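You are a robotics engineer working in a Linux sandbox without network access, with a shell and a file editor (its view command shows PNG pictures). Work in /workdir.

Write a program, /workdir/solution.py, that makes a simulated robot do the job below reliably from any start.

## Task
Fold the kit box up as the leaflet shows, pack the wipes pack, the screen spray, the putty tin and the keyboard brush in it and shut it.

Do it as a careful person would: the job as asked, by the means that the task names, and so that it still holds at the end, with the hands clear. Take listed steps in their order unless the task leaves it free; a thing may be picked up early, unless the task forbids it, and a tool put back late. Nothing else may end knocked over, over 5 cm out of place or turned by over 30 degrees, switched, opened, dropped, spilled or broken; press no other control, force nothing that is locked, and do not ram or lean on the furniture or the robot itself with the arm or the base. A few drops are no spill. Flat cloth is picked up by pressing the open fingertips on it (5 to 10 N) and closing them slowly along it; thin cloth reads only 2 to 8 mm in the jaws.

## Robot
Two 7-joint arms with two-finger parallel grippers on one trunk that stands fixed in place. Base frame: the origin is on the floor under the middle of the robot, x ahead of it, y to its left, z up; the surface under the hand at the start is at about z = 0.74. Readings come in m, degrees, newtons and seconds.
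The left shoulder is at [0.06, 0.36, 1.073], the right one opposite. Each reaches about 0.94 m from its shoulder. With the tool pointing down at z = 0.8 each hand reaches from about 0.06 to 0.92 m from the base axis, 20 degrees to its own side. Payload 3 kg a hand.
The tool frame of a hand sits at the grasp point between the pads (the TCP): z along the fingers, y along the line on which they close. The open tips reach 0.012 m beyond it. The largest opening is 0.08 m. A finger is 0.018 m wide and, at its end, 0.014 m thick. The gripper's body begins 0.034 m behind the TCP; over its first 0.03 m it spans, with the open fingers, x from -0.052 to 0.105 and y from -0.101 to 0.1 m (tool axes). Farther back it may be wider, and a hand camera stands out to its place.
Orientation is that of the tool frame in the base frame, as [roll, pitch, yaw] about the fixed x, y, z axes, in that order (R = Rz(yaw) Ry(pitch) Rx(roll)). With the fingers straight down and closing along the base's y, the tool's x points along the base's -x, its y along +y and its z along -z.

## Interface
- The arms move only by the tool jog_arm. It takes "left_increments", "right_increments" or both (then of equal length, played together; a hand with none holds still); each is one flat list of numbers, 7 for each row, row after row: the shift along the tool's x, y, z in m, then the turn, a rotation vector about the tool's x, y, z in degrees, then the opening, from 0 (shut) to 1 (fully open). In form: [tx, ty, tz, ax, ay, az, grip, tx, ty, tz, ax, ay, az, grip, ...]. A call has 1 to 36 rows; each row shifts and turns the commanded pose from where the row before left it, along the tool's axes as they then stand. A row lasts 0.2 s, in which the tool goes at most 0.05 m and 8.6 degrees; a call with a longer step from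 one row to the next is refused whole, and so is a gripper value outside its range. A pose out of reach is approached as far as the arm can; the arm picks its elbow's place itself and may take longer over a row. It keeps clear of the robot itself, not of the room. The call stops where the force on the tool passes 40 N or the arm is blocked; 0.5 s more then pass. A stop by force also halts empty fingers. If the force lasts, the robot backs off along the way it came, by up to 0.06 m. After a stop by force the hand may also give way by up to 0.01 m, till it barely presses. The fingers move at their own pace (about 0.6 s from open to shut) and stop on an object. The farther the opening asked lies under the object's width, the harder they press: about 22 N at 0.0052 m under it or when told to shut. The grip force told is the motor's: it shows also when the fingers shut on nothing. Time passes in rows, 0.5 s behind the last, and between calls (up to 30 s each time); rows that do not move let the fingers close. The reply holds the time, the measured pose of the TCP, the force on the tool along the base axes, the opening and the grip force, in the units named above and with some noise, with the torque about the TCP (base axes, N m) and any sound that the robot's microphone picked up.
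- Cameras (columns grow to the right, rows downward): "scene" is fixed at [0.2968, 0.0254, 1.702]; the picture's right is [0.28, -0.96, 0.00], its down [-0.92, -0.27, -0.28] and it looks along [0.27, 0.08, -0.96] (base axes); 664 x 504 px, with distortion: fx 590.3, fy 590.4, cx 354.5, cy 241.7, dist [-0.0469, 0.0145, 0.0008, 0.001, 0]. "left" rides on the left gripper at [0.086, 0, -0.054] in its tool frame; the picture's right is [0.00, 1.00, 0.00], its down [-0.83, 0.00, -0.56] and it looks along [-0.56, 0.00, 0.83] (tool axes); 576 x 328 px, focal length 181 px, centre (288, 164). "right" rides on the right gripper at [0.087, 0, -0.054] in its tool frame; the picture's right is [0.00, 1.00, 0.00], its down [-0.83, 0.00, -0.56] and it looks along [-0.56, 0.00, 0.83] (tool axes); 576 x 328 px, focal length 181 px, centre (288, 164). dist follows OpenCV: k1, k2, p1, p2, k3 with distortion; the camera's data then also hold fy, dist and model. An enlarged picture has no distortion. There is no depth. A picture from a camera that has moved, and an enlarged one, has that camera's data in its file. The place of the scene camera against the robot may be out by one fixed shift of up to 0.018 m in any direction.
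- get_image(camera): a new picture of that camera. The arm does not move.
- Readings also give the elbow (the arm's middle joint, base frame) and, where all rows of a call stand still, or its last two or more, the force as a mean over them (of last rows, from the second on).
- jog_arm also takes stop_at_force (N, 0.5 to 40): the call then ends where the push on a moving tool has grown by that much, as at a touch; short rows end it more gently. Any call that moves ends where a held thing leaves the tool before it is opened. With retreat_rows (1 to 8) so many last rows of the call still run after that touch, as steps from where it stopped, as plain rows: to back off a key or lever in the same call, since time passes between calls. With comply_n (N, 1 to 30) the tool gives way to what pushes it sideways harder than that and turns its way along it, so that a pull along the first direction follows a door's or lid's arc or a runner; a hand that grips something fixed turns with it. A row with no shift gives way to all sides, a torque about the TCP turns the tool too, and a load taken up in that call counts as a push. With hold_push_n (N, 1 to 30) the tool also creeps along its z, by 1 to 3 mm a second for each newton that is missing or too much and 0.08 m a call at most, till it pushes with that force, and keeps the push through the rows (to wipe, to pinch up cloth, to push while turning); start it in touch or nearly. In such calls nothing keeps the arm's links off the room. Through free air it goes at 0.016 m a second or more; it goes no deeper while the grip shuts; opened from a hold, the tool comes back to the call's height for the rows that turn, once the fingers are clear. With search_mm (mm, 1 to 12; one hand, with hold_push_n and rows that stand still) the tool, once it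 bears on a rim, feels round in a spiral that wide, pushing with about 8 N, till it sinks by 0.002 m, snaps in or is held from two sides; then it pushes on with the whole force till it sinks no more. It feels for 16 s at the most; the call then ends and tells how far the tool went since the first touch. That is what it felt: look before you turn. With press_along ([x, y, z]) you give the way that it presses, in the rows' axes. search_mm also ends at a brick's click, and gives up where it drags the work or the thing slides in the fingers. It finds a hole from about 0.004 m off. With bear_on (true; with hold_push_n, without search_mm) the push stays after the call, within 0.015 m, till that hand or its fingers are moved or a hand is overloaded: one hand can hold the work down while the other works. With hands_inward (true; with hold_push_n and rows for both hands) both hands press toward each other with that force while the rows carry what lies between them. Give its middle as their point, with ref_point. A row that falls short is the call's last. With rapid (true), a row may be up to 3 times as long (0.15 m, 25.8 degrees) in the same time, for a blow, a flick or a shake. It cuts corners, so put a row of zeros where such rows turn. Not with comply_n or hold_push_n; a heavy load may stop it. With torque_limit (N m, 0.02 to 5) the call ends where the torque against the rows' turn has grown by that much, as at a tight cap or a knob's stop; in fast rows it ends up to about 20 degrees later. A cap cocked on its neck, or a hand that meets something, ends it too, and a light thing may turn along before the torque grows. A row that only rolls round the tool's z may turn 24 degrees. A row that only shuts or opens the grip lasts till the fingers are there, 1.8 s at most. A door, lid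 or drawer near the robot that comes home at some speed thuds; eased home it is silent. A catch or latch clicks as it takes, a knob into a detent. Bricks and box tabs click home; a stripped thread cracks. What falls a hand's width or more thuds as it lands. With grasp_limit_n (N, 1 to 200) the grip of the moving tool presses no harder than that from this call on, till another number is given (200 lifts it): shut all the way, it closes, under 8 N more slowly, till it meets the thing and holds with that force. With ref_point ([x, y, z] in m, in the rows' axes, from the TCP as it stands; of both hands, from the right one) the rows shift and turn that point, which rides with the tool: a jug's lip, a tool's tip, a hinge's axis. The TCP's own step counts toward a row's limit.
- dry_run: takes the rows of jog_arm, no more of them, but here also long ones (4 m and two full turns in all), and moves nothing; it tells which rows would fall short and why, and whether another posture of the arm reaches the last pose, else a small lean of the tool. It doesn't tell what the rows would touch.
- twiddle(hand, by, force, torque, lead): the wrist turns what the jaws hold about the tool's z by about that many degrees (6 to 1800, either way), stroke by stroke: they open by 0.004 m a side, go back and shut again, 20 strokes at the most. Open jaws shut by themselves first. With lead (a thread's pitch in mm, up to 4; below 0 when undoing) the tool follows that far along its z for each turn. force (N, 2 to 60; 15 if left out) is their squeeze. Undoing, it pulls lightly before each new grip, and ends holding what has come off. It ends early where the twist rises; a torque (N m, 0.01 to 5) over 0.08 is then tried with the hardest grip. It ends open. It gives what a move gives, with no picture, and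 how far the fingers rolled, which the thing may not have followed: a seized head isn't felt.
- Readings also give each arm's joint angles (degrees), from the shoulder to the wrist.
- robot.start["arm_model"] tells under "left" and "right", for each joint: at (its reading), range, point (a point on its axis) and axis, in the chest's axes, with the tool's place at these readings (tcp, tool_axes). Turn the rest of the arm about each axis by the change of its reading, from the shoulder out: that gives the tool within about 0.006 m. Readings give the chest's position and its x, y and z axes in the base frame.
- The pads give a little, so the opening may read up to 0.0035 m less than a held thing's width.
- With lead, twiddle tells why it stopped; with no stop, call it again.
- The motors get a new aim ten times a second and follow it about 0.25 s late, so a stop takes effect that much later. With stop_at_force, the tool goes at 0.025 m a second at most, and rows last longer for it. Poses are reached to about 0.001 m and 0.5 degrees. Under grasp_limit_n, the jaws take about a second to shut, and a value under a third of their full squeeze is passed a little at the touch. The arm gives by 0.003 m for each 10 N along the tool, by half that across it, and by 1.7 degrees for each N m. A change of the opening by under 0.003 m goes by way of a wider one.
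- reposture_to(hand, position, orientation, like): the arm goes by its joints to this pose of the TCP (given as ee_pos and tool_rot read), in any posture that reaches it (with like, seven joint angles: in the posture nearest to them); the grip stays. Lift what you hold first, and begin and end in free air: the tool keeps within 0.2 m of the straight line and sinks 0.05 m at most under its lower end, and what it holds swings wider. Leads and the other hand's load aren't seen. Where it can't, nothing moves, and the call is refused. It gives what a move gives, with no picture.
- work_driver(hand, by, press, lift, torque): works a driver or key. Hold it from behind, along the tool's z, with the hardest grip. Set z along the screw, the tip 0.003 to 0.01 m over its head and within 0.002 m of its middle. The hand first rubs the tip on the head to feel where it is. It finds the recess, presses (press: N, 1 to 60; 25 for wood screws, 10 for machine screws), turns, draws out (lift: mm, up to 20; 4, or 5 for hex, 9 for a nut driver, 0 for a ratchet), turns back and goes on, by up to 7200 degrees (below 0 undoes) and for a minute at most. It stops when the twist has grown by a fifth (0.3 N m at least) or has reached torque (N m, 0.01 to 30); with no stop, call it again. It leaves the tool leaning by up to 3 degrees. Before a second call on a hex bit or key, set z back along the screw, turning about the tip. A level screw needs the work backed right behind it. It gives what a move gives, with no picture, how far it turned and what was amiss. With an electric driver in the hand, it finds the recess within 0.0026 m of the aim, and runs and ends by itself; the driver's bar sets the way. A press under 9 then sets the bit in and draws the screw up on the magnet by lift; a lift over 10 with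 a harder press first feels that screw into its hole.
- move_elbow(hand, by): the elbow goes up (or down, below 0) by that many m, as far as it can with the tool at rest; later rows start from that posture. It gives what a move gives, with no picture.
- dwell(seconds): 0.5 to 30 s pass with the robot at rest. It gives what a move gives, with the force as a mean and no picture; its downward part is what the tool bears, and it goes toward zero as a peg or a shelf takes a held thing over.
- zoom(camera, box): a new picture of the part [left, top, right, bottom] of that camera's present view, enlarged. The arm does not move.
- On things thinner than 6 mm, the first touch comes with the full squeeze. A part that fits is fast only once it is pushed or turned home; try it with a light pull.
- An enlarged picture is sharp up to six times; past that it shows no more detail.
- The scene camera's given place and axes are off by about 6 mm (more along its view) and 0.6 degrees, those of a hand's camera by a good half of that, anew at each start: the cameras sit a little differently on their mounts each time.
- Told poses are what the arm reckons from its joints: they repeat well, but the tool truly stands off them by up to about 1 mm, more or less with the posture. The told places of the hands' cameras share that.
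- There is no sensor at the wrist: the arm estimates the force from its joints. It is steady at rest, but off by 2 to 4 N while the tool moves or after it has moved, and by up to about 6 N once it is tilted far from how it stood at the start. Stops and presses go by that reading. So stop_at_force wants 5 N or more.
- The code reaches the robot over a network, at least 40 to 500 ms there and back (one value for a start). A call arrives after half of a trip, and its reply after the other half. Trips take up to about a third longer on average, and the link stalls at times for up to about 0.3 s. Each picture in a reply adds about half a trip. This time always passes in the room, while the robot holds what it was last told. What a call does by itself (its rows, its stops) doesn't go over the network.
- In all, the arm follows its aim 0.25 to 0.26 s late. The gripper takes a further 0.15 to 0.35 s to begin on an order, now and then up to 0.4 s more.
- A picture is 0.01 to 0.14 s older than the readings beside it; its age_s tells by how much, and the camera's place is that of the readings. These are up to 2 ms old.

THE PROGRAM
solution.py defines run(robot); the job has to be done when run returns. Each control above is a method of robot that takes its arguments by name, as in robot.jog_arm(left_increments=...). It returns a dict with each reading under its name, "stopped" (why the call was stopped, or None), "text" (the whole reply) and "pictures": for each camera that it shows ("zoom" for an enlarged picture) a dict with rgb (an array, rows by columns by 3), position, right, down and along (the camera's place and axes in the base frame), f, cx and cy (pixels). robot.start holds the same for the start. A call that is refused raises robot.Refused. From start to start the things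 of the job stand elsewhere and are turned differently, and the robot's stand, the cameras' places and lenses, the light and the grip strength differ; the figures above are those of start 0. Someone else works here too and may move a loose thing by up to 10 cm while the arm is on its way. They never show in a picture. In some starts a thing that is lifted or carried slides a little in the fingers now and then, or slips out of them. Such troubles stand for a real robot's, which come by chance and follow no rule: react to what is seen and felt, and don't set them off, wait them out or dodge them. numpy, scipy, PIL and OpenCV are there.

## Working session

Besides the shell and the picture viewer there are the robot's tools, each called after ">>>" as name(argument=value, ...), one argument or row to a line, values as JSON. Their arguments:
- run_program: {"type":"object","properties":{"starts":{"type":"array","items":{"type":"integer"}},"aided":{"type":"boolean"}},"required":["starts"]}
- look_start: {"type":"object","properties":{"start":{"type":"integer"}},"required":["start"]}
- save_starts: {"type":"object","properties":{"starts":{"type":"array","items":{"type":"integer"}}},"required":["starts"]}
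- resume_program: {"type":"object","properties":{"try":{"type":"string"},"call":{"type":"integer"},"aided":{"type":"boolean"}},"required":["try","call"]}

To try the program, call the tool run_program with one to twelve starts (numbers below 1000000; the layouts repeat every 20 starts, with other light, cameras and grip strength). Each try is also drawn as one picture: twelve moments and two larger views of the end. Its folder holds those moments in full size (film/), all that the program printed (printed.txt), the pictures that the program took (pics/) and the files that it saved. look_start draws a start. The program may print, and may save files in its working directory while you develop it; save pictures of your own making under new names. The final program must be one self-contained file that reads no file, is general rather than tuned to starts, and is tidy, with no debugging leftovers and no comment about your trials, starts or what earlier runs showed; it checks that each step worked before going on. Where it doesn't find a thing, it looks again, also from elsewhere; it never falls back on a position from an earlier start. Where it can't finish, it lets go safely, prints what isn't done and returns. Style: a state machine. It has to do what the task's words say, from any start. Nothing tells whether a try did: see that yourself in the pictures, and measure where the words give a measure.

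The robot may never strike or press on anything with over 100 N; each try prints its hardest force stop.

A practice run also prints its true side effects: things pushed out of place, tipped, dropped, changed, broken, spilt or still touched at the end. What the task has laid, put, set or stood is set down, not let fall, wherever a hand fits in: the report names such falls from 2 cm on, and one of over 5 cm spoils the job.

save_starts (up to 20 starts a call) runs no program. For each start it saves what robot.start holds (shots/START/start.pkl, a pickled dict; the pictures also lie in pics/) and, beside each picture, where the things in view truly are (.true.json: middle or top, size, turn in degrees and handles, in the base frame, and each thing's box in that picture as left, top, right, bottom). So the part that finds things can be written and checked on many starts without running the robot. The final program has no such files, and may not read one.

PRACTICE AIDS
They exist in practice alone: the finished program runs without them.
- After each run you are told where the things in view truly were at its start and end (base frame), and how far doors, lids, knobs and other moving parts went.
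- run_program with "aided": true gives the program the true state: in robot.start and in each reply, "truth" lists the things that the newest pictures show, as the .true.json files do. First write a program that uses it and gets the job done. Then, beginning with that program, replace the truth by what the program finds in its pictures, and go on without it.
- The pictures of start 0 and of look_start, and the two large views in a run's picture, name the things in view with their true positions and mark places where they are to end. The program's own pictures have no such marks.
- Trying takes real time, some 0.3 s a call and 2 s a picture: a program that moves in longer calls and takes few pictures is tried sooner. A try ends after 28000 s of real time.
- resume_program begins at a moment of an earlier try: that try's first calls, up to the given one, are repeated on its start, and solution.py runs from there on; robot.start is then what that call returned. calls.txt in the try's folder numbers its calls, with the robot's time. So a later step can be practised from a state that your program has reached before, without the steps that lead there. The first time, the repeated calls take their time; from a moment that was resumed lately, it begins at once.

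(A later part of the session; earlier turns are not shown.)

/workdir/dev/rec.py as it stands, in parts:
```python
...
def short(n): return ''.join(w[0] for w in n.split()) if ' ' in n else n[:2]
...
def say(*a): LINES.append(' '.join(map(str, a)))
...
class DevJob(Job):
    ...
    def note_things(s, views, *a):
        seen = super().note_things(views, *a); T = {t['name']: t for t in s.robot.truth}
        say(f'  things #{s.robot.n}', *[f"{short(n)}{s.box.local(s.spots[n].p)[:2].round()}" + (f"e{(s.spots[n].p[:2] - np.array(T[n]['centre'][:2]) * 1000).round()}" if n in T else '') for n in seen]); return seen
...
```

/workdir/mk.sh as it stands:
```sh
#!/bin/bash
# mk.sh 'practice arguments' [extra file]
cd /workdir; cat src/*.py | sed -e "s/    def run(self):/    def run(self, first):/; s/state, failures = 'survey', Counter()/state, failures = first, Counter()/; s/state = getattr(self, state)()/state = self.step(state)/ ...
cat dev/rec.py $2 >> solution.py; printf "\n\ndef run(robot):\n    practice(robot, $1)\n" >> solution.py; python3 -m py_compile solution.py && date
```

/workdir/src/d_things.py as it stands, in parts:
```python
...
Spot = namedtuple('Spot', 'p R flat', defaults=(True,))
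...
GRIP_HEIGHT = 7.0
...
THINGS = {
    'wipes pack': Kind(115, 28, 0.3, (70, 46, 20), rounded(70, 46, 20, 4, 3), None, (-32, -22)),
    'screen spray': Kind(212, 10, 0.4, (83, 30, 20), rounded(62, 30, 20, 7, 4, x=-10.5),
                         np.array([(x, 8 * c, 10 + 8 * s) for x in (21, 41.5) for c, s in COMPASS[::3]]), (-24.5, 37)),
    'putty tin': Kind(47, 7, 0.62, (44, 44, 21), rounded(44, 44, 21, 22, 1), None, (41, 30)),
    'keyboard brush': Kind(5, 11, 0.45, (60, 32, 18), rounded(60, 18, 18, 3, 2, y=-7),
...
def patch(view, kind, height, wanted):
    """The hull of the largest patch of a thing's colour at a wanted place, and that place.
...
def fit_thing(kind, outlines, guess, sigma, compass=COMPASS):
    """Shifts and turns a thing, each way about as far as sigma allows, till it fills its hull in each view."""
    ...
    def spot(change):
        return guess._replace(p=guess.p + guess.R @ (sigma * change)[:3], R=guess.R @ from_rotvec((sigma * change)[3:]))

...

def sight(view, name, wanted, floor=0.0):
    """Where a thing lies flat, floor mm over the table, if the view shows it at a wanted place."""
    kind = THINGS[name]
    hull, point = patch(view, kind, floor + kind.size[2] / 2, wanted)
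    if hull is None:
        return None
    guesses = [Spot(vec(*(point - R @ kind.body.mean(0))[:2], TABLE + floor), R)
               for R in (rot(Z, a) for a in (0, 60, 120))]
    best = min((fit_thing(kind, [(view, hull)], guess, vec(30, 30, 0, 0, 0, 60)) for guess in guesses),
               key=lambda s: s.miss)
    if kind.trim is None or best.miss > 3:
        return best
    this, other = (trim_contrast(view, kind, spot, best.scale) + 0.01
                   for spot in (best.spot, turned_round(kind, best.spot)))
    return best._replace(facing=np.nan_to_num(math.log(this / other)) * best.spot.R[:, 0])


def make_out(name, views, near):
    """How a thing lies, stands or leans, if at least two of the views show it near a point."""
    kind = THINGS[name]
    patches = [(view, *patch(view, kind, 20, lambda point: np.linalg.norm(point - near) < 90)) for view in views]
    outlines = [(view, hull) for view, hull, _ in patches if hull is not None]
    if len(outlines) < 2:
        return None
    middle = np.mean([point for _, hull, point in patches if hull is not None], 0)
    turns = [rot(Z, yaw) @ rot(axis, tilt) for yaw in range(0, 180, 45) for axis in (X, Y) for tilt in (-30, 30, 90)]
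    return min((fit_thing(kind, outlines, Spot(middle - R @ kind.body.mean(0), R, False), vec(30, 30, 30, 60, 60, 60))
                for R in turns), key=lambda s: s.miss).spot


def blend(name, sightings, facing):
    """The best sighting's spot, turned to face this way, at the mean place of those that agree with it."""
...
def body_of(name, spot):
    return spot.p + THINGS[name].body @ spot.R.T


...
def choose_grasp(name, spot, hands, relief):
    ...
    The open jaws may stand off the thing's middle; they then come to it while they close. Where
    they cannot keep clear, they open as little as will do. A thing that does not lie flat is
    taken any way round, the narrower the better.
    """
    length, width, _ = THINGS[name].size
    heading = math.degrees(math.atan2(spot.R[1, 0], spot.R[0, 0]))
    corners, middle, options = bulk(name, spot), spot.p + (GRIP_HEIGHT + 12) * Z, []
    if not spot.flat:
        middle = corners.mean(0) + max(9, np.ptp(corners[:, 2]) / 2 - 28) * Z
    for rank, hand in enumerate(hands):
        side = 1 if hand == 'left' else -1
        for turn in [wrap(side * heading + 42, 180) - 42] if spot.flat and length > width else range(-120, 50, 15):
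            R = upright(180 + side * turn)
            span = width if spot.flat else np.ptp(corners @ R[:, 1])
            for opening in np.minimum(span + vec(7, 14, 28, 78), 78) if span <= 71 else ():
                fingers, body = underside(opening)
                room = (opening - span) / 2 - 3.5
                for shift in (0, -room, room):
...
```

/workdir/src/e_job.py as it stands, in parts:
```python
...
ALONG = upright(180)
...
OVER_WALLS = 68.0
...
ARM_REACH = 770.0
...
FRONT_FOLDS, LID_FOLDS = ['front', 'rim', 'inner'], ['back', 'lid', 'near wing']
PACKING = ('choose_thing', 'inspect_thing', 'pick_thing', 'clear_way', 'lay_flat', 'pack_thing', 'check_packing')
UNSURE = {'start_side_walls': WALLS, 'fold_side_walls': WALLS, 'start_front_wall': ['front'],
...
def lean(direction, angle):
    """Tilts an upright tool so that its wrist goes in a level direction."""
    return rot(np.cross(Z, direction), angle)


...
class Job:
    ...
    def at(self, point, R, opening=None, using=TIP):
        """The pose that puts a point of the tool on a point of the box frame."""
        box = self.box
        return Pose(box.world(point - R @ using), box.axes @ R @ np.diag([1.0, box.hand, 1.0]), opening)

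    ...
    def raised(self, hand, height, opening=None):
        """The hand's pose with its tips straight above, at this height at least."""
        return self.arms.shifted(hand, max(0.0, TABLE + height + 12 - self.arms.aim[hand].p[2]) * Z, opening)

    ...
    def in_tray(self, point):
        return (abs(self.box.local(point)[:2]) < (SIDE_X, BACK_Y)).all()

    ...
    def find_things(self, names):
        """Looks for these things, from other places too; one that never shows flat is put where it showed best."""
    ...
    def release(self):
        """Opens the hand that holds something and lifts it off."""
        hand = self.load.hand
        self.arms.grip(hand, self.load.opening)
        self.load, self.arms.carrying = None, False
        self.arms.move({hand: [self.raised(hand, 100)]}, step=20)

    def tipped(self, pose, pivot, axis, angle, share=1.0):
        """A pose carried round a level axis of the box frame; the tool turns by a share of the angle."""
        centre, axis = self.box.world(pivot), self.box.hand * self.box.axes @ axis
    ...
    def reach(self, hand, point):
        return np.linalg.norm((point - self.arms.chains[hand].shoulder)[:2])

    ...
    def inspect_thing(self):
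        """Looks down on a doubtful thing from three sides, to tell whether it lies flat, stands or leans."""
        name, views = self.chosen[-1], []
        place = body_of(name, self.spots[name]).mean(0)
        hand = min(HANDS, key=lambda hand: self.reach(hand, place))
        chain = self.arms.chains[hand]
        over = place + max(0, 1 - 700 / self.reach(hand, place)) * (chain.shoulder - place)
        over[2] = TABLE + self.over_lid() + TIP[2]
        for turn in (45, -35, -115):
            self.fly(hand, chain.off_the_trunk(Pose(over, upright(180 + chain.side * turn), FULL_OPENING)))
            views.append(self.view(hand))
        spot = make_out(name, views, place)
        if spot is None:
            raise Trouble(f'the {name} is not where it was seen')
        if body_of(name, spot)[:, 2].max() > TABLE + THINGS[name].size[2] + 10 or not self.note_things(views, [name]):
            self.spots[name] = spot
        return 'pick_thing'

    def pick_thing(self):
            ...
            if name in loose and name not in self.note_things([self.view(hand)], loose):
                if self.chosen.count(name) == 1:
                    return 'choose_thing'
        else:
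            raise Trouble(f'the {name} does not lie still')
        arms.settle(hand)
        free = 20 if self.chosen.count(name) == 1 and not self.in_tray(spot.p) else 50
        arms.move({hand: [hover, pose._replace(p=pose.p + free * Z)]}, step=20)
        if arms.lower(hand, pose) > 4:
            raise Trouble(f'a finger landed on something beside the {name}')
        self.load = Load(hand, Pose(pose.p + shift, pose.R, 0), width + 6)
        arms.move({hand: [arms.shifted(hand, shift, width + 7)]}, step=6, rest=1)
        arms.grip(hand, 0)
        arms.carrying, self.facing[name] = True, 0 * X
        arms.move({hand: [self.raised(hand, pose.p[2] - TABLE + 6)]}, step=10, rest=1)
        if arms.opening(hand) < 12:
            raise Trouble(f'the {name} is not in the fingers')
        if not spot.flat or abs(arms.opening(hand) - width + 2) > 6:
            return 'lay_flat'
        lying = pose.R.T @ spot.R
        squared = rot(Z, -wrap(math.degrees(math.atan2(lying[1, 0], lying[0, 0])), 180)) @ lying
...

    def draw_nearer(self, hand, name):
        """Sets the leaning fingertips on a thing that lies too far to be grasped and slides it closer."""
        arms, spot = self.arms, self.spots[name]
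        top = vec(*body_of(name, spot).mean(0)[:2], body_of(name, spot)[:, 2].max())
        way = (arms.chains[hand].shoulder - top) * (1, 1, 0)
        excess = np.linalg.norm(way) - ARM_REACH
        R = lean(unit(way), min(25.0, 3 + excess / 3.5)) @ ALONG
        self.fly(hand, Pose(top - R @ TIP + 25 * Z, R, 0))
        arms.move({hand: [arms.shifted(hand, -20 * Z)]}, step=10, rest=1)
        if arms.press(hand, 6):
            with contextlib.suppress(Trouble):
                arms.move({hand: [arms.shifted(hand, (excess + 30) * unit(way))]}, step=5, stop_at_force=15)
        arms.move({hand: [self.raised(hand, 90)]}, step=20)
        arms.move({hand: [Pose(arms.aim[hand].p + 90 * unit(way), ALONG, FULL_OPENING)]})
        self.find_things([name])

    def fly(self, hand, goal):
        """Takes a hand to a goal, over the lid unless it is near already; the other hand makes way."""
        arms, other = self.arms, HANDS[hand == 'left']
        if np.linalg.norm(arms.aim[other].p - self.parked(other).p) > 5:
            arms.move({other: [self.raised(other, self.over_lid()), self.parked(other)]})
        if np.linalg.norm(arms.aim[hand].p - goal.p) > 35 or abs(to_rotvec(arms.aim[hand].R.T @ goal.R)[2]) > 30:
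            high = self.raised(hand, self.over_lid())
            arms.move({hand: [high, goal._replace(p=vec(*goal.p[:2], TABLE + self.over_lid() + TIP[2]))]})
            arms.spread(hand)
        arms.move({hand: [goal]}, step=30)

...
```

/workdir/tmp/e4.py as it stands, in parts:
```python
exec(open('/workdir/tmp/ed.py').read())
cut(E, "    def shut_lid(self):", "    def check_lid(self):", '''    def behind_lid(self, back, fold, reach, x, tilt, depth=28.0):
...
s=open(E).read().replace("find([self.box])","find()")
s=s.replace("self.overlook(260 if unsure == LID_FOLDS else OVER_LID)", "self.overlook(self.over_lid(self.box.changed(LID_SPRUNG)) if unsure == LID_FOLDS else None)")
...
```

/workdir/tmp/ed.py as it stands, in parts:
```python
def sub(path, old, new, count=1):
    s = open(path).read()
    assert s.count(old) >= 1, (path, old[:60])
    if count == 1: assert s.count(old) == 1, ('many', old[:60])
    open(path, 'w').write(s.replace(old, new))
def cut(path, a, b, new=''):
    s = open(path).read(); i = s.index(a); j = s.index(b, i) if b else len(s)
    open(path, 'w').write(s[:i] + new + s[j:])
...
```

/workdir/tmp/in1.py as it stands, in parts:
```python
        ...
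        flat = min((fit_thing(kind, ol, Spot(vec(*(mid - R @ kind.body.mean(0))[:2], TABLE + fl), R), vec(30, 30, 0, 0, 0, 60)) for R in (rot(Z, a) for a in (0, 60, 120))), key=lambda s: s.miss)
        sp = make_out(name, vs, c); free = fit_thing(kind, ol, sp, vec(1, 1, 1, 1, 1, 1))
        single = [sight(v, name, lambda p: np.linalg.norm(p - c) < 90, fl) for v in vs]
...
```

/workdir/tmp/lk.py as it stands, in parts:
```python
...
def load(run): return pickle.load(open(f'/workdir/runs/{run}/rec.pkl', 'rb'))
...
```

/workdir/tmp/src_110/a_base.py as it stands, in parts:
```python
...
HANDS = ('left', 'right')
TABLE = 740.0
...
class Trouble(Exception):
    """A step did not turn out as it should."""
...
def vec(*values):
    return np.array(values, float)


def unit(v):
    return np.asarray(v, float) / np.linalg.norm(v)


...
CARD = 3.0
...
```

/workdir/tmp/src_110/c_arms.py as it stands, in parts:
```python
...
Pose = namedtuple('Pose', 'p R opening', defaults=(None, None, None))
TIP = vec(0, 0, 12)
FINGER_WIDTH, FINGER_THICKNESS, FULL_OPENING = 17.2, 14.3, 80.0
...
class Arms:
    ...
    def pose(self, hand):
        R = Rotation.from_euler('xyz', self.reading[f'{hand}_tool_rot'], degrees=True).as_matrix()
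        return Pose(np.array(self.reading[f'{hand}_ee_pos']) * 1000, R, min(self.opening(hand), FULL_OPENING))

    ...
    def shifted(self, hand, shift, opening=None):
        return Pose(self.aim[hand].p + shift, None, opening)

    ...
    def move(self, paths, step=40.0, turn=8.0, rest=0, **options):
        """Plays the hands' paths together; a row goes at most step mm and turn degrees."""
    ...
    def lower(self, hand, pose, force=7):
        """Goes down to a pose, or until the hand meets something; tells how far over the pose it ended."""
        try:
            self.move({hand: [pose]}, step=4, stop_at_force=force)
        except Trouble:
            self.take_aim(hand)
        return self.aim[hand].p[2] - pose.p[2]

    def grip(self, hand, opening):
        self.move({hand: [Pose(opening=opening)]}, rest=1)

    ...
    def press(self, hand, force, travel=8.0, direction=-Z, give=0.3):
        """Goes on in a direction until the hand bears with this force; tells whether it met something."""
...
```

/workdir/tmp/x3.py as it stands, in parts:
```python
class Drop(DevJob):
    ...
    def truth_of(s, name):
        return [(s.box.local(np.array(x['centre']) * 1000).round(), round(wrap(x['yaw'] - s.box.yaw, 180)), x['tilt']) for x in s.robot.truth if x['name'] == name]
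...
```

```bash
cd /workdir && cat > tmp/e1.py <<'EOF'
exec(open('/workdir/tmp/ed.py').read())
cut(D, "def sight(view, name, wanted, floor=0.0):", "    if kind.trim is None or best.miss > 3:", '''def fit_flat(kind, outlines, middle, floor):
    """The best fit of a thing that lies flat about a point, floor mm over the table."""
    guesses = [Spot(vec(*(middle - R @ kind.body.mean(0))[:2], TABLE + floor), R)
               for R in (rot(Z, a) for a in (0, 60, 120))]
    return min((fit_thing(kind, outlines, guess, vec(30, 30, 0, 0, 0, 60)) for guess in guesses), key=lambda s: s.miss)


def sight(view, name, wanted, floor=0.0):
    """Where a thing lies flat, floor mm over the table, if the view shows it at a wanted place."""
    kind = THINGS[name]
    hull, point = patch(view, kind, floor + kind.size[2] / 2, wanted)
    if hull is None:
        return None
    best = fit_flat(kind, [(view, hull)], point, floor)
''')
sub(D, "def make_out(name, views, near):", "def make_out(name, views, near, floor):")
sub(D, """    turns = [rot(Z, yaw) @ rot(axis, tilt) for yaw in range(0, 180, 45) for axis in (X, Y) for tilt in (-30, 30, 90)]
    return min((fit_thing(kind, outlines, Spot(middle - R @ kind.body.mean(0), R, False), vec(30, 30, 30, 60, 60, 60))
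                for R in turns), key=lambda s: s.miss).spot
""", """    turns = [rot(Z, yaw) @ rot(axis, tilt) for yaw in range(0, 180, 45) for axis in (X, Y) for tilt in (-30, 30, 90)]
    askew = min((fit_thing(kind, outlines, Spot(middle - R @ kind.body.mean(0), R, False), vec(30, 30, 30, 60, 60, 60))
                 for R in turns), key=lambda s: s.miss)
    flat = fit_flat(kind, outlines, middle, floor)
    return (flat if flat.miss < max(2.8, askew.miss + 1) else askew).spot
""")
sub(D, """        middle = corners.mean(0) + max(9, np.ptp(corners[:, 2]) / 2 - 28) * Z
""", """        middle = vec(*corners.mean(0)[:2], max(TABLE + GRIP_HEIGHT + 14, corners[:, 2].mean(), corners[:, 2].max() - 28))
""")
sub(E, """        spot = make_out(name, views, place)
        if spot is None:
            raise Trouble(f'the {name} is not where it was seen')
        if body_of(name, spot)[:, 2].max() > TABLE + THINGS[name].size[2] + 10 or not self.note_things(views, [name]):
            self.spots[name] = spot
        return 'pick_thing'
""", """        spot = make_out(name, views, place, CARD * self.in_tray(place))
        if spot is None:
            raise Trouble(f'the {name} is not where it was seen')
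        self.spots[name] = spot
        if spot.flat:
            self.note_things(views, [name])
        return 'pick_thing'
""")
sub(E, """        if arms.lower(hand, pose) > 4:
            raise Trouble(f'a finger landed on something beside the {name}')
""", """        if arms.lower(hand, pose) > 4:
            if self.in_tray(pose.p):
                return 'free_thing'
            raise Trouble(f'a finger landed on something beside the {name}')
""")
sub(E, """        arms.grip(hand, self.load.opening)
        self.load, arms.carrying = None, False
        if upended:
            top = self.raised(hand, max(width, body_of(name, self.spots[name])[:, 2].max() + rise - TABLE) - 8)
            arms.move({hand: [top, top._replace(p=top.p + 38 * place.R[:, 1])]}, step=5, stop_at_force=10)
""", """        arms.grip(hand, FULL_OPENING if upended else self.load.opening)
        self.load, arms.carrying = None, False
        if upended:
            top = self.raised(hand, max(width, body_of(name, self.spots[name])[:, 2].max() + rise - TABLE) - 8)
            sweep = 62 * (-1) ** self.chosen.count(name) * place.R[:, 1]
            arms.move({hand: [top, top._replace(p=top.p + sweep)]}, step=5, stop_at_force=10)
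""")
cut(E, "    def draw_nearer(self, hand, name):", "    def fly(self, hand, goal):", '''    def slide(self, hand, name, way, R=ALONG):
        """Sets the shut fingertips on a thing and slides it this way."""
        arms, body = self.arms, body_of(name, self.spots[name])
        top = vec(*body.mean(0)[:2], body[:, 2].max())
        self.fly(hand, Pose(vec(*top[:2], max(top[2] + 25, TABLE + OVER_WALLS)) - R @ TIP, R, 0))
        arms.lower(hand, Pose(vec(*top[:2], body[:, 2].mean()) - R @ TIP, R), 5)
        if arms.press(hand, 6):
            with contextlib.suppress(Trouble):
                arms.move({hand: [arms.shifted(hand, way)]}, step=5, stop_at_force=15)
        arms.move({hand: [self.raised(hand, 90)]}, step=20)

    def draw_nearer(self, hand, name):
        """Slides a thing that lies too far to be grasped closer, with leaning fingers."""
        arms, place = self.arms, body_of(name, self.spots[name]).mean(0)
        way, excess = unit((arms.chains[hand].shoulder - place) * (1, 1, 0)), self.reach(hand, place) - ARM_REACH
        self.slide(hand, name, (excess + 30) * way, lean(way, min(25.0, 3 + excess / 3.5)) @ ALONG)
        arms.move({hand: [Pose(arms.aim[hand].p + 90 * way, ALONG, FULL_OPENING)]})
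        self.find_things([name])

    def free_thing(self):
        """Slides a thing in the tray that the fingers cannot get round off the walls."""
        arms, name = self.arms, self.chosen[-1]
        place = body_of(name, self.spots[name]).mean(0)
        hand = min(HANDS, key=lambda hand: np.linalg.norm(arms.aim[hand].p - place))
        arms.move({hand: [self.raised(hand, 90)]}, step=20)
        self.slide(hand, name, 25 * unit((self.box.origin - place) * (1, 1, 0)), self.at(Z, ALONG).R)
        raise Trouble(f'the fingers did not get round the {name}')

''')
sub(E, "PACKING = ('choose_thing', 'inspect_thing', 'pick_thing', 'clear_way', 'lay_flat', 'pack_thing', 'check_packing')",
 "PACKING = ('choose_thing', 'inspect_thing', 'pick_thing', 'clear_way', 'free_thing', 'lay_flat', 'pack_thing',\n           'check_packing')")
EOF
python tmp/e1.py && sed -n '/def lower/,/def [a-z]*(/p;/def press/,/^$/p' src/c_arms.py && sed -n '/    def move(/,/^$/p' src/c_arms.py && awk 'length>120' src/*.py; sed -n 1,40p src/a_base.py | grep -n "=" 
```

```text
    def lower(self, hand, pose, force=7):
        """Goes down to a pose, or until the hand meets something; tells how far over the pose it ended."""
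        try:
            self.move({hand: [pose]}, step=4, stop_at_force=force)
        except Trouble:
            self.take_aim(hand)
        return self.aim[hand].p[2] - pose.p[2]

    def grip(self, hand, opening):
    def press(self, hand, force, travel=8.0, direction=-Z, give=0.3):
        """Goes on in a direction until the hand bears with this force; tells whether it met something."""
        idle, first = self.force(hand), self.aim[hand].p
        for _ in range(12):
            borne = (idle - self.force(hand)) @ direction
            if abs(borne - force) < max(1.5, 0.12 * force):
                return True
            if borne < 2 and (self.aim[hand].p - first) @ direction > travel:
                return False
            advance = min(6.0, give * (force - borne) + (1.0 if borne < 2 else 0))
            self.move({hand: [self.shifted(hand, advance * direction)]}, step=2, rest=1)
        return (idle - self.force(hand)) @ direction > force / 2
    def move(self, paths, step=40.0, turn=8.0, rest=0, **options):
        """Plays the hands' paths together; a row goes at most step mm and turn degrees."""
        rows = {hand: poses + poses[-1:] * rest for hand, poses in self.plan_rows(paths, step, turn).items()}
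        while len(next(iter(rows.values()))) > 1:
            increments = {
                f'{hand}_increments': [
                    float(value) for a, b in zip(poses, poses[1:ROWS + 1])
                    for value in (*(a.R.T @ (b.p - a.p) / 1000), *to_rotvec(a.R.T @ b.R), b.opening / FULL_OPENING)]
                for hand, poses in rows.items()}
            reply = self.call('jog_arm', **increments, **options)
            self.aim.update({hand: poses[:ROWS + 1][-1] for hand, poses in rows.items()})
            if not reply['stopped'] and 'out of reach' not in reply['text']:
                rows = {hand: poses[ROWS:] for hand, poses in rows.items()}
                continue
            for hand in HANDS if reply['stopped'] else paths:
                self.take_aim(hand)
            if 'left the tool' not in (reply['stopped'] or '') or self.carrying:
                raise Trouble(f"a move ended early: {reply['stopped'] or 'out of reach'}")
            row = int(re.search(r'stopped in row (\d+)', reply['text']).group(1))
            rows = self.plan_rows({hand: poses[row:] for hand, poses in rows.items()}, step, turn)

        middle = vec(*corners.mean(0)[:2], max(TABLE + GRIP_HEIGHT + 14, corners[:, 2].mean(), corners[:, 2].max() - 28))
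16:HANDS = ('left', 'right')
17:TABLE = 740.0
18:X, Y, Z = np.eye(3)
39:def wrap(angle, period=360.0):
```

```bash
cd /workdir && cat > tmp/e1.py <<'EOF'
exec(open('/workdir/tmp/ed.py').read())
sub(D, """        middle = vec(*corners.mean(0)[:2], max(TABLE + GRIP_HEIGHT + 14, corners[:, 2].mean(), corners[:, 2].max() - 28))
""", """        middle = corners.mean(0)
        middle[2] = max(middle[2], TABLE + GRIP_HEIGHT + 14, corners[:, 2].max() - 28)
""")
sub(E, """        arms, body = self.arms, body_of(name, self.spots[name])
        top = vec(*body.mean(0)[:2], body[:, 2].max())
        self.fly(hand, Pose(vec(*top[:2], max(top[2] + 25, TABLE + OVER_WALLS)) - R @ TIP, R, 0))
        arms.lower(hand, Pose(vec(*top[:2], body[:, 2].mean()) - R @ TIP, R), 5)
""", """        arms, middle = self.arms, body_of(name, self.spots[name]).mean(0)
        self.fly(hand, Pose(middle + 55 * Z - R @ TIP, R, 0))
        arms.lower(hand, Pose(middle + 15 * Z - R @ TIP, R))
""")
EOF
python tmp/e1.py && awk 'length>120' src/*.py; grep -n "SIDE_X\b.*=\|BACK_Y.*=" src/a_base.py | head -3; sed -i "s/make_out(name, vs, c)/make_out(name, vs, c, fl)/" tmp/in1.py; cat >> tmp/x3.py <<'EOF'
    def free_thing(s):
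        name = s.chosen[-1]; before = s.truth_of(name); b0 = s.box
        try: return super().free_thing()
        finally:
            s.robot.get_image(camera='scene')
            say('TROUBLE-FREE', s.robot.n, short(name), *before, '->', *s.truth_of(name), *s.truth_of('kit box'))
EOF
./mk.sh "tries=22, cls=Drop, stop='turn_to_shut'" tmp/x3.py; ls runs | grep ^113
```

```text
66:SIDE_X, SIDE_LEN, EAR_Y = 78.8, 49.5, 80.7
68:BACK_Y, BACK_LEN = 84.0, 49.0
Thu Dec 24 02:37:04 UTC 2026
113_start153
113_start156
113_start158
113_start159
113_start161
113_start162
113_start165
113_start166
113_start167
113_start170
113_start171
113_start172
```

>>> run_program(
  starts=[153,165,166,167,171,161,170,159,154,155],
  aided=true,
)

```text
start 153: the program ran to its end; ended at 892 s after 541 calls; force stops 0; side effects: kit brush was dropped, not set down; wipes pack was let fall 5 cm into its place; keyboard brush was let fall 6 cm into its place; picture: runs/114_start153/film.png
truly, at the start (base frame, m): kit box middle [0.544, -0.06, 0.741], turned 17.0 degrees; wipes pack middle [0.734, 0.011, 0.75], turned -109.0 degrees; kit box inside top [0.543, -0.058, 0.743], turned 17.0 degrees; screen spray middle [0.721, 0.133, 0.75], turned 156.0 degrees; putty tin middle [0.684, -0.306, 0.75], turned 141.0 degrees; keyboard brush middle [0.746, -0.213, 0.749], turned 121.0 degrees; kit box inner wall middle [0.591, -0.217, 0.741], turned to 0.0 degrees (shut 90.0, open 0.0); kit box right lid wing middle [0.572, 0.173, 0.741], turned to 0.0 degrees (shut 90.0, open 0.0); kit box right back ear middle [0.612, 0.074, 0.741], turned to 0.0 degrees (shut 90.0, open 0.0); kit box wall top middle [0.583, -0.191, 0.741], turned to -0.0 degrees (shut 90.0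, open 0.0); kit box left front ear middle [0.476, -0.195, 0.741], turned to -0.0 degrees (shut 90.0, open 0.0); folded teal t-shirt middle [0.564, -0.579, 0.769], turned -89.0 degrees; kit box front wall middle [0.575, -0.164, 0.741], turned to -0.0 degrees (shut 90.0, open 0.0); folded teal t-shirt middle [0.569, -0.572, 0.75], turned -91.0 degrees; kit box lid middle [0.483, 0.144, 0.741], turned to 0.0 degrees (shut 90.0, open 0.0); kit box back wall middle [0.513, 0.044, 0.741], turned to -0.0 degrees (shut 90.0, open 0.0)
truly, at the end (base frame, m): kit box middle [0.502, -0.125, 0.741], turned -3.0 degrees; wipes pack middle [0.468, -0.147, 0.753], turned -2.0 degrees; kit box inside top [0.502, -0.123, 0.743], turned -3.0 degrees; screen spray middle [0.479, -0.087, 0.753], turned -92.0 degrees; putty tin middle [0.546, -0.097, 0.753], turned 18.0 degrees; keyboard brush middle [0.533, -0.146, 0.752], turned -2.0 degrees; kit box lid flap middle [0.514, 0.121, 0.868], turned to 97.9 degrees (shut 90.0, open 0.0); kit box lid middle [0.511, 0.067, 0.81], turned to -1.2 degrees (shut 90.0, open 0.0); kit box right lid wing middle [0.584, 0.056, 0.828], turned to 92.8 degrees (shut 90.0, open 0.0); kit box left lid wing middle [0.423, 0.066, 0.824], turned to 45.9 degrees (shut 90.0, open 0.0); kit box wall top middle [0.498, -0.206, 0.791], turned to 87.5 degrees (shut 90.0, open 0.0); kit box inner wall middle [0.499, -0.202, 0.767], turned to 91.7 degrees (shut 90.0, open 0.0); kit box front wall middle [0.498, -0.209, 0.766], turned to 89.4 degrees (shut 90.0, open 0.0); kit box left side middle [0.423, -0.121, 0.766], turned to 89.1 degrees (shut 90.0, open 0.0); kit box right side middle [0.581, -0.129, 0.766], turned to 89.2 degrees (shut 90.0, open 0.0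); kit box back wall middle [0.507, -0.021, 0.755], turned to 33.3 degrees (shut 90.0, open 0.0)
truly, parts that move: kit box inner wall turns from 90 (shut) to 0 (open) degrees: 0 at the start, 0 to 111.6 on the way, 91.7 at the end; kit box right lid wing turns from 90 (shut) to 0 (open) degrees: 0 at the start, 0 to 172 on the way, 92.8 at the end; kit box right back ear turns from 90 (shut) to 0 (open) degrees: 0 at the start, -49.3 to 167.9 on the way, 84.1 at the end; kit box wall top turns from 90 (shut) to 0 (open) degrees: -0 at the start, -0 to 96.8 on the way, 87.5 at the end; kit box left front ear turns from 90 (shut) to 0 (open) degrees: -0 at the start, -27.8 to 140.6 on the way, 89.6 at the end; kit box front wall turns from 90 (shut) to 0 (open) degrees: -0 at the start, -0 to 90.5 on the way, 89.4 at the end; kit box lid turns from 90 (shut) to 0 (open) degrees: 0 at the start, -2.8 to 12.7 on the way, -1.2 at the end; kit box back wall turns from 90 (shut) to 0 (open) degrees: -0 at the start, -8.5 to 88.6 on the way, 33.3 at the end
pack thing: dropped
pack thing: dropped
lay flat: the putty tin did not lie flat and was set aside
lay flat: the putty tin did not lie flat and was set aside
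pack thing: dropped
free thing: the fingers did not get round the keyboard brush
TROUBLE-DROP wp [ 5.  2. 80.] (array([ 3., -1., 13.]), -15, 0)
TROUBLE pack_thing dropped
TROUBLE-INSP 308 wp flat [ 2. -0. 13.] top23 tilt0 (array([ 3., -1., 13.]), -15, 0)
TROUBLE-DROP pt [108. -63.  80.] (array([138., -53.,  22.]), 85, 98)
TROUBLE pack_thing dropped
TROUBLE-INSP 385 pt ASKEW [138. -51.  22.] top45 tilt81 (array([140., -51.,  22.]), 86, 98)
TROUBLE lay_flat the putty tin did not lie flat and was set aside
TROUBLE-INSP 431 pt ASKEW [ -46. -182.   22.] top45 tilt86 (array([ -45., -182.,   21.]), 52, 86)
TROUBLE lay_flat the putty tin did not lie flat and was set aside
TROUBLE-INSP 465 pt flat [   6. -223.   10.] top21 tilt0 (array([   8., -223.,   10.]), 39, 180)
TROUBLE-DROP kb [ 60. -36.  80.] (array([ 46., -37.,  12.]), 0, 0)
TROUBLE pack_thing dropped
TROUBLE-INSP 520 kb flat [ 45. -42.  12.] top21 tilt0 (array([ 46., -37.,  12.]), 1, 0)
TROUBLE-FREE 533 kb (array([ 46., -37.,  12.]), 2, 0) -> (array([ 33., -23.,  12.]), 1, 0) (array([ 1., -3.,  1.]), 0, 0)
TROUBLE free_thing the fingers did not get round the keyboard brush
su0 pb15 ssw15 fsw55 ffe69 sfw88 rfw105 lfw110 mr143 fbe159 slf178 clf227(gap17) rbw251 ct271 pt274 pt283! ts288 cp291 ct294 it297 pt308 pt315 cp323 ct326 pt329 pt338 cp346 ct349 pt352 pt361! ts366 cp369 ct372 it375 pt385 lf392! ts400 cp403 ct406 it421 pt431 lf438! ts446 cp449 ct452 it455 pt465 pt473 cp481 ct484 pt487 pt496! ts501 cp504 ct507 it510 pt520 ft524! ts535 cp538

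start 165: the program ran to its end; ended at 1212 s after 745 calls; force stops 0; side effects: wipes pack was let fall 5 cm into its place; keyboard brush was let fall 5 cm into its place; picture: runs/114_start165/film.png
truly, at the start (base frame, m): kit box middle [0.416, -0.025, 0.741], turned -18.0 degrees; wipes pack middle [0.655, 0.117, 0.75], turned 100.0 degrees; kit box inside top [0.417, -0.023, 0.743], turned -18.0 degrees; screen spray middle [0.666, 0.242, 0.75], turned -11.0 degrees; putty tin middle [0.603, -0.117, 0.75], turned -88.0 degrees; keyboard brush middle [0.681, -0.043, 0.749], turned 9.0 degrees; kit box right lid wing middle [0.57, 0.152, 0.741], turned to 0.0 degrees (shut 90.0, open 0.0); kit box lid flap middle [0.51, 0.272, 0.741], turned to 0.0 degrees (shut 90.0, open 0.0); kit box lid middle [0.48, 0.177, 0.741], turned to 0.0 degrees (shut 90.0, open 0.0); kit box right back ear middle [0.548, 0.047, 0.741], turned to 0.0 degrees (shut 90.0, open 0.0); kit box left lid wing middle [0.392, 0.209, 0.741], turned to 0.0 degrees (shut 90.0, open 0.0); kit box back wall middle [0.449, 0.079, 0.741], turned to -0.0 degrees (shut 90.0, open 0.0); kit box right front ear middle [0.482, -0.161, 0.741], turned to -0.0 degrees (shut 90.0, open 0.0); kit box right side middle [0.515, -0.056, 0.741], turned to -0.0 degrees (shut 90.0, open 0.0); kit box left back ear middle [0.35, 0.109, 0.741], turned to 0.0 degrees (shut 90.0, open 0.0); kit box front wall middle [0.384, -0.129, 0.741], turned to -0.0 degrees (shut 90.0, open 0.0)
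truly, at the end (base frame, m): kit box middle [0.424, -0.116, 0.741], turned 0.0 degrees; wipes pack middle [0.561, -0.204, 0.75], turned 170.0 degrees; kit box inside top [0.424, -0.114, 0.743], turned 0.0 degrees; screen spray middle [0.399, -0.079, 0.753], turned 90.0 degrees; putty tin middle [0.466, -0.081, 0.753], turned -103.0 degrees; keyboard brush middle [0.449, -0.118, 0.752], turned 178.0 degrees; kit box wall top middle [0.424, -0.197, 0.791], turned to 88.3 degrees (shut 90.0, open 0.0); kit box right side middle [0.503, -0.116, 0.766], turned to 89.9 degrees (shut 90.0, open 0.0); kit box inner wall middle [0.424, -0.193, 0.767], turned to 90.9 degrees (shut 90.0, open 0.0); kit box front wall middle [0.424, -0.2, 0.766], turned to 89.4 degrees (shut 90.0, open 0.0); kit box right back ear middle [0.476, -0.033, 0.766], turned to 85.1 degrees (shut 90.0, open 0.0); kit box left side middle [0.345, -0.115, 0.766], turned to 89.1 degrees (shut 90.0, open 0.0); kit box back wall middle [0.425, -0.011, 0.755], turned to 32.6 degrees (shut 90.0, open 0.0); kit box right lid wing middle [0.499, 0.069, 0.827], turned to 92.5 degrees (shut 90.0, open 0.0); kit box left back ear middle [0.373, -0.032, 0.766], turned to 84.0 degrees (shut 90.0, open 0.0); folded teal t-shirt middle [0.514, -0.479, 0.769], turned -89.0 degrees
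truly, parts that move: kit box right lid wing turns from 90 (shut) to 0 (open) degrees: 0 at the start, 0 to 172 on the way, 92.5 at the end; kit box lid flap turns from 90 (shut) to 0 (open) degrees: 0 at the start, 0 to 172 on the way, 97.9 at the end; kit box lid turns from 90 (shut) to 0 (open) degrees: 0 at the start, -3.2 to 13.2 on the way, -1.1 at the end; kit box right back ear turns from 90 (shut) to 0 (open) degrees: 0 at the start, -36.2 to 169.4 on the way, 85.1 at the end; kit box left lid wing turns from 90 (shut) to 0 (open) degrees: 0 at the start, -0.1 to 91.2 on the way, 46.2 at the end; kit box back wall turns from 90 (shut) to 0 (open) degrees: -0 at the start, -9.1 to 88 on the way, 32.6 at the end; kit box right front ear turns from 90 (shut) to 0 (open) degrees: -0 at the start, -35.7 to 137.1 on the way, 89.6 at the end; kit box right side turns from 90 (shut) to 0 (open) degrees: -0 at the start, -0 to 150.1 on the way, 89.9 at the end
id not lie flat and was set aside
TROUBLE-INSP 361 ss flat [225. -98.  10.] top20 tilt0 (array([ 216., -101.,   10.]), -72, 0)
TROUBLE-DROP pt [87. 21. 80.] (array([92., 20., 22.]), -90, 90)
TROUBLE pack_thing dropped
TROUBLE-INSP 428 pt ASKEW [93. 18. 23.] top46 tilt80 (array([92., 19., 22.]), -90, 90)
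TROUBLE lay_flat the putty tin did not lie flat and was set aside
TROUBLE-INSP 461 pt ASKEW [ 177. -101.   22.] top45 tilt86 (array([ 178., -100.,   22.]), -90, 86)
TROUBLE lay_flat the putty tin did not lie flat and was set aside
TROUBLE-INSP 495 pt flat [213. -98.  10.] top21 tilt0 (array([214., -98.,  10.]), -80, 180)
TROUBLE-DROP kb [78. -8. 80.] (array([41., -9., 12.]), -2, 180)
TROUBLE pack_thing dropped
TROUBLE-INSP 550 kb flat [ 40. -14.  12.] top21 tilt0 (array([41., -9., 12.]), -2, 180)
TROUBLE-FREE 563 kb (array([41., -9., 12.]), -2, 180) -> (array([25., -2., 12.]), -2, 180) (array([ 1., -0.,  1.]), 0, 0)
TROUBLE free_thing the fingers did not get round the keyboard brush
TROUBLE check_packing not in its place: wipes pack
TROUBLE-INSP 592 wp flat [-40. -25.  13.] top23 tilt0 (array([-40., -24.,  13.]), 3, 0)
TROUBLE pack_thing the wipes pack met something on its way down
TROUBLE-INSP 628 wp ASKEW [-40. -23.  25.] top49 tilt28 (array([-40., -24.,  22.]), 0, 15)
TROUBLE lay_flat the wipes pack did not lie flat and was set aside
TROUBLE-INSP 662 wp flat [ 175. -101.   10.] top20 tilt0 (array([ 176., -100.,   10.]), 1, 0)
TROUBLE pack_thing a move ended early: stopped in row 8 (right hand): the held thing left the tool; the commanded pose is now the measured one
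TROUBLE-INSP 692 wp flat [141. -87.  10.] top20 tilt0 (array([142., -87.,  10.]), -8, 0)
TROUBLE pack_thing the wipes pack met something on its way down
TROUBLE-INSP 728 wp flat [139. -86.  10.] top20 tilt0 (array([141., -86.,  10.]), -8, 0)
TROUBLE pack_thing the wipes pack met something on its way down
su0 pb15 ssw27 fsw63 ffe77 sfw95 rfw112 lfw118 mr130 fbe149 slf168 clf218(gap18) rbw241 ct260 pt263 pt280 cp288 ct291 pt294 pt303! ts308 cp311 ct314 it317 pt328 lf335! ts342 cp345 ct348 it351 pt361 pt369 cp377 ct380 pt383 pt392! ts397 cp400 ct403 it418 pt428 lf435! ts442 cp445 ct448 it451 pt461 lf468! ts476 cp479 ct482 it485 pt495 pt503 cp511 ct514 pt517 pt526! ts531 cp534 ct537 it540 pt550 ft554! ts565 cp568! ts573 cp576 ct579 it582 pt592 pt599! ts608 cp611 ct614 it617 pt628 lf635! ts642 cp645 ct648 it651 pt662 pt670! ts673 cp676 ct679 it682 pt692 pt700! ts709 cp712 ct715 it718 pt728 pt736!

start 166: the program ran to its end; ended at 1238 s after 736 calls; force stops 0; side effects: none; picture: runs/114_start166/film.png
truly, at the start (base frame, m): kit box middle [0.437, 0.152, 0.741], turned -19.0 degrees; wipes pack middle [0.673, 0.162, 0.75], turned -25.0 degrees; kit box inside top [0.437, 0.153, 0.743], turned -19.0 degrees; screen spray middle [0.684, 0.267, 0.75], turned -118.0 degrees; putty tin middle [0.668, -0.069, 0.75], turned -42.0 degrees; keyboard brush middle [0.586, 0.046, 0.749], turned 2.0 degrees; kit box right front ear middle [0.499, 0.014, 0.741], turned to -0.0 degrees (shut 90.0, open 0.0); kit box inner wall middle [0.383, -0.003, 0.741], turned to -0.0 degrees (shut 90.0, open 0.0); kit box wall top middle [0.392, 0.023, 0.741], turned to -0.0 degrees (shut 90.0, open 0.0); kit box front wall middle [0.401, 0.049, 0.741],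 turned to -0.0 degrees (shut 90.0, open 0.0); kit box lid flap middle [0.538, 0.446, 0.741], turned to -0.0 degrees (shut 90.0, open 0.0); kit box lid middle [0.505, 0.353, 0.741], turned to -0.0 degrees (shut 90.0, open 0.0); kit box right lid wing middle [0.595, 0.325, 0.741], turned to 0.0 degrees (shut 90.0, open 0.0); kit box right side middle [0.535, 0.118, 0.741], turned to -0.0 degrees (shut 90.0, open 0.0); kit box left lid wing middle [0.418, 0.386, 0.741], turned to 0.0 degrees (shut 90.0, open 0.0); kit box back wall middle [0.472, 0.255, 0.741], turned to -0.0 degrees (shut 90.0, open 0.0)
truly, at the end (base frame, m): kit box middle [0.438, -0.007, 0.741], turned 12.0 degrees; wipes pack middle [0.411, -0.035, 0.753], turned 11.0 degrees; kit box inside top [0.438, -0.005, 0.743], turned 12.0 degrees; screen spray middle [0.405, 0.024, 0.753], turned -78.0 degrees; putty tin middle [0.473, 0.033, 0.753], turned -157.0 degrees; keyboard brush middle [0.479, -0.028, 0.752], turned 12.0 degrees; kit box lid flap middle [0.387, 0.237, 0.864], turned to 98.0 degrees (shut 90.0, open 0.0); kit box lid middle [0.399, 0.183, 0.808], turned to -1.1 degrees (shut 90.0, open 0.0); kit box right lid wing middle [0.472, 0.191, 0.826], turned to 92.5 degrees (shut 90.0, open 0.0); kit box wall top middle [0.455, -0.086, 0.791], turned to 87.1 degrees (shut 90.0, open 0.0); kit box left lid wing middle [0.314, 0.161, 0.821], turned to 46.1 degrees (shut 90.0, open 0.0); kit box inner wall middle [0.454, -0.082, 0.767], turned to 92.1 degrees (shut 90.0, open 0.0); kit box front wall middle [0.455, -0.089, 0.766], turned to 89.4 degrees (shut 90.0, open 0.0); kit box right side middle [0.516, 0.009, 0.766], turned to 89.9 degrees (shut 90.0, open 0.0); kit box left side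 middle [0.36, -0.023, 0.766], turned to 89.1 degrees (shut 90.0, open 0.0); kit box back wall middle [0.417, 0.096, 0.755], turned to 32.0 degrees (shut 90.0, open 0.0)
truly, parts that move: kit box right front ear turns from 90 (shut) to 0 (open) degrees: -0 at the start, -39.2 to 139 on the way, 89.6 at the end; kit box inner wall turns from 90 (shut) to 0 (open) degrees: -0 at the start, -0 to 110.7 on the way, 92.1 at the end; kit box wall top turns from 90 (shut) to 0 (open) degrees: -0 at the start, -0 to 97.2 on the way, 87.1 at the end; kit box front wall turns from 90 (shut) to 0 (open) degrees: -0 at the start, -0 to 90.6 on the way, 89.4 at the end; kit box lid flap turns from 90 (shut) to 0 (open) degrees: -0 at the start, -0.4 to 172 on the way, 98 at the end; kit box lid turns from 90 (shut) to 0 (open) degrees: -0 at the start, -3.5 to 11.7 on the way, -1.1 at the end; kit box right lid wing turns from 90 (shut) to 0 (open) degrees: 0 at the start, 0 to 172 on the way, 92.5 at the end; kit box right side turns from 90 (shut) to 0 (open) degrees: -0 at the start, -0 to 151 on the way, 89.9 at the end
E-INSP 358 ss ASKEW [48. 47. 33.] top59 tilt44 (array([55., 48., 39.]), 89, 44)
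TROUBLE-FREE 369 ss (array([55., 48., 39.]), 89, 45) -> (array([53., 46., 38.]), 89, 43) (array([-0.,  0.,  1.]), -1, 0)
TROUBLE free_thing the fingers did not get round the screen spray
TROUBLE-INSP 391 ss ASKEW [46. 45. 32.] top58 tilt41 (array([53., 46., 38.]), 89, 43)
TROUBLE-FREE 403 ss (array([53., 46., 38.]), -90, 43) -> (array([53., 46., 38.]), -90, 42) (array([1., 0., 1.]), -1, 0)
TROUBLE free_thing the fingers did not get round the screen spray
TROUBLE-INSP 425 ss ASKEW [46. 45. 32.] top58 tilt42 (array([52., 45., 38.]), -90, 42)
TROUBLE-FREE 439 ss (array([52., 46., 38.]), -90, 42) -> (array([51., 45., 38.]), -90, 41) (array([0., 1., 1.]), 0, 0)
TROUBLE free_thing the fingers did not get round the screen spray
TROUBLE-INSP 461 ss ASKEW [44. 45. 32.] top57 tilt40 (array([51., 45., 38.]), -90, 41)
TROUBLE-FREE 473 ss (array([51., 45., 38.]), -90, 41) -> (array([45., 44., 36.]), -90, 37) (array([1., 1., 1.]), 0, 0)
TROUBLE free_thing the fingers did not get round the screen spray
TROUBLE-INSP 495 ss ASKEW [38. 43. 31.] top55 tilt36 (array([44., 43., 36.]), -90, 37)
TROUBLE lay_flat the screen spray did not lie flat and was set aside
TROUBLE-INSP 528 ss flat [155. -20.  10.] top20 tilt0 (array([164., -20.,  10.]), -90, 0)
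TROUBLE-DROP pt [90. 28. 80.] (array([99., 29., 22.]), -86, 86)
TROUBLE pack_thing dropped
TROUBLE-INSP 595 pt ASKEW [100.  29.  24.] top47 tilt83 (array([99., 29., 22.]), -86, 86)
TROUBLE lay_flat the putty tin did not lie flat and was set aside
TROUBLE-INSP 628 pt ASKEW [180. -18.  21.] top44 tilt85 (array([179., -18.,  22.]), -85, 86)
TROUBLE lay_flat the putty tin did not lie flat and was set aside
TROUBLE-INSP 662 pt flat [214. -29.  11.] top21 tilt0 (array([213., -28.,  10.]), 28, 180)
TROUBLE-INSP 717 kb flat [153.  14.   9.] top18 tilt0 (array([156.,  20.,   9.]), -10, 0)
su0 pb15 ssw27 fsw62 ffe76 sfw95 rfw114 lfw120 mr138 fbe157 slf176 clf224(gap18) rbw247 ct267 pt270 pt279! ts284 cp287 ct290 it293 pt304 pt311 cp319 ct322 pt325 pt334! ts339 cp342 ct345 it348 pt358 ft362! ts371 cp374 ct377 it380 pt391 ft395! ts405 cp408 ct411 it414 pt425 ft429! ts441 cp444 ct447 it450 pt461 ft465! ts475 cp478 ct481 it484 pt495 lf502! ts509 cp512 ct515 it518 pt528 pt536 cp544 ct547 pt550 pt559! ts564 cp567 ct570 it585 pt595 lf602! ts609 cp612 ct615 it618 pt628 lf635! ts643 cp646 ct649 it652 pt662 pt670 cp678 ct681 pt684 cw684 cp701 ct704 it707 pt717 pt725 cp733

start 167: the program ran to its end; ended at 835 s after 479 calls; force stops 0; side effects: none; picture: runs/114_start167/film.png
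truly, at the start (base frame, m): kit box middle [0.516, -0.04, 0.741], turned 22.0 degrees; wipes pack middle [0.726, -0.031, 0.75], turned 154.0 degrees; kit box inside top [0.516, -0.038, 0.743], turned 22.0 degrees; screen spray middle [0.737, 0.122, 0.75], turned 179.0 degrees; putty tin middle [0.727, -0.116, 0.75], turned 95.0 degrees; keyboard brush middle [0.732, -0.187, 0.749], turned 143.0 degrees; kit box left front ear middle [0.462, -0.18, 0.741], turned to -0.0 degrees (shut 90.0, open 0.0); kit box inner wall middle [0.578, -0.192, 0.741], turned to 0.0 degrees (shut 90.0, open 0.0); kit box wall top middle [0.568, -0.166, 0.741], turned to -0.0 degrees (shut 90.0, open 0.0); kit box front wall middle [0.557, -0.14, 0.741], turned to -0.0 degrees (shut 90.0, open 0.0); kit box left side middle [0.42, -0.079, 0.741], turned to -0.0 degrees (shut 90.0, open 0.0); kit box right lid wing middle [0.522, 0.195, 0.741], turned to 0.0 degrees (shut 90.0, open 0.0); kit box right back ear middle [0.572, 0.1, 0.741], turned to 0.0 degrees (shut 90.0, open 0.0); kit box right front ear middle [0.654, -0.103, 0.741], turned to -0.0 degrees (shut 90.0, open 0.0); kit box right side middle [0.613, -0.001, 0.741], turned to -0.0 degrees (shut 90.0, open 0.0); kit box lid middle [0.437, 0.157, 0.741], turned to 0.0 degrees (shut 90.0, open 0.0)
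truly, at the end (base frame, m): kit box middle [0.541, -0.072, 0.741], turned -4.0 degrees; wipes pack middle [0.507, -0.091, 0.753], turned 176.0 degrees; kit box inside top [0.541, -0.07, 0.743], turned -4.0 degrees; screen spray middle [0.599, -0.027, 0.78], turned -94.0 degrees; putty tin middle [0.727, -0.116, 0.75], turned 95.0 degrees; keyboard brush middle [0.732, -0.187, 0.749], turned 143.0 degrees; kit box right back ear middle [0.597, 0.007, 0.766], turned to 86.4 degrees (shut 90.0, open 0.0); kit box right side middle [0.619, -0.077, 0.766], turned to 90.9 degrees (shut 90.0, open 0.0); kit box wall top middle [0.536, -0.152, 0.791], turned to 88.5 degrees (shut 90.0, open 0.0); kit box left back ear middle [0.494, 0.012, 0.766], turned to 90.0 degrees (shut 90.0, open 0.0); kit box left side middle [0.462, -0.067, 0.766], turned to 89.2 degrees (shut 90.0, open 0.0); kit box back wall middle [0.548, 0.035, 0.751], turned to 23.3 degrees (shut 90.0, open 0.0); kit box inner wall middle [0.536, -0.149, 0.766], turned to 90.6 degrees (shut 90.0, open 0.0); kit box front wall middle [0.536, -0.156, 0.766], turned to 89.4 degrees (shut 90.0, open 0.0); kit box right lid wing middle [0.627, 0.122, 0.809], turned to 92.7 degrees (shut 90.0, open 0.0); kit box left front ear middle [0.486, -0.149, 0.766], turned to 89.6 degrees (shut 90.0, open 0.0)
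truly, parts that move: kit box left front ear turns from 90 (shut) to 0 (open) degrees: -0 at the start, -36.6 to 142.8 on the way, 89.6 at the end; kit box inner wall turns from 90 (shut) to 0 (open) degrees: 0 at the start, 0 to 109.1 on the way, 90.6 at the end; kit box wall top turns from 90 (shut) to 0 (open) degrees: -0 at the start, -0.1 to 97.8 on the way, 88.5 at the end; kit box front wall turns from 90 (shut) to 0 (open) degrees: -0 at the start, -0 to 90.5 on the way, 89.4 at the end; kit box left side turns from 90 (shut) to 0 (open) degrees: -0 at the start, -0 to 150.4 on the way, 89.2 at the end; kit box right lid wing turns from 90 (shut) to 0 (open) degrees: 0 at the start, -0.1 to 172 on the way, 92.7 at the end; kit box right back ear turns from 90 (shut) to 0 (open) degrees: 0 at the start, -36.5 to 169.4 on the way, 86.4 at the end; kit box right front ear turns from 90 (shut) to 0 (open) degrees: -0 at the start, -36 to 139.6 on the way, 89.6 at the end
pack thing: dropped
free thing: the fingers did not get round the screen spray
free thing: the fingers did not get round the screen spray
free thing: the fingers did not get round the screen spray
free thing: the fingers did not get round the screen spray
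free thing: the fingers did not get round the screen spray
not done: free thing and the steps after it
TROUBLE-DROP ss [63. 48. 80.] (array([56., 48., 40.]), -90, 45)
TROUBLE pack_thing dropped
TROUBLE-INSP 330 ss ASKEW [49. 50. 33.] top59 tilt44 (array([56., 48., 40.]), -90, 45)
TROUBLE-FREE 342 ss (array([56., 48., 40.]), -90, 46) -> (array([59., 48., 40.]), -90, 45) (array([ 3., -1.,  1.]), 0, 0)
TROUBLE free_thing the fingers did not get round the screen spray
TROUBLE-INSP 363 ss ASKEW [49. 50. 33.] top59 tilt44 (array([56., 48., 40.]), -89, 45)
TROUBLE-FREE 376 ss (array([56., 48., 40.]), -89, 46) -> (array([63., 48., 40.]), 89, 46) (array([ 6., -0.,  1.]), 0, 0)
TROUBLE free_thing the fingers did not get round the screen spray
TROUBLE-INSP 397 ss ASKEW [49. 49. 33.] top59 tilt44 (array([56., 48., 40.]), 89, 46)
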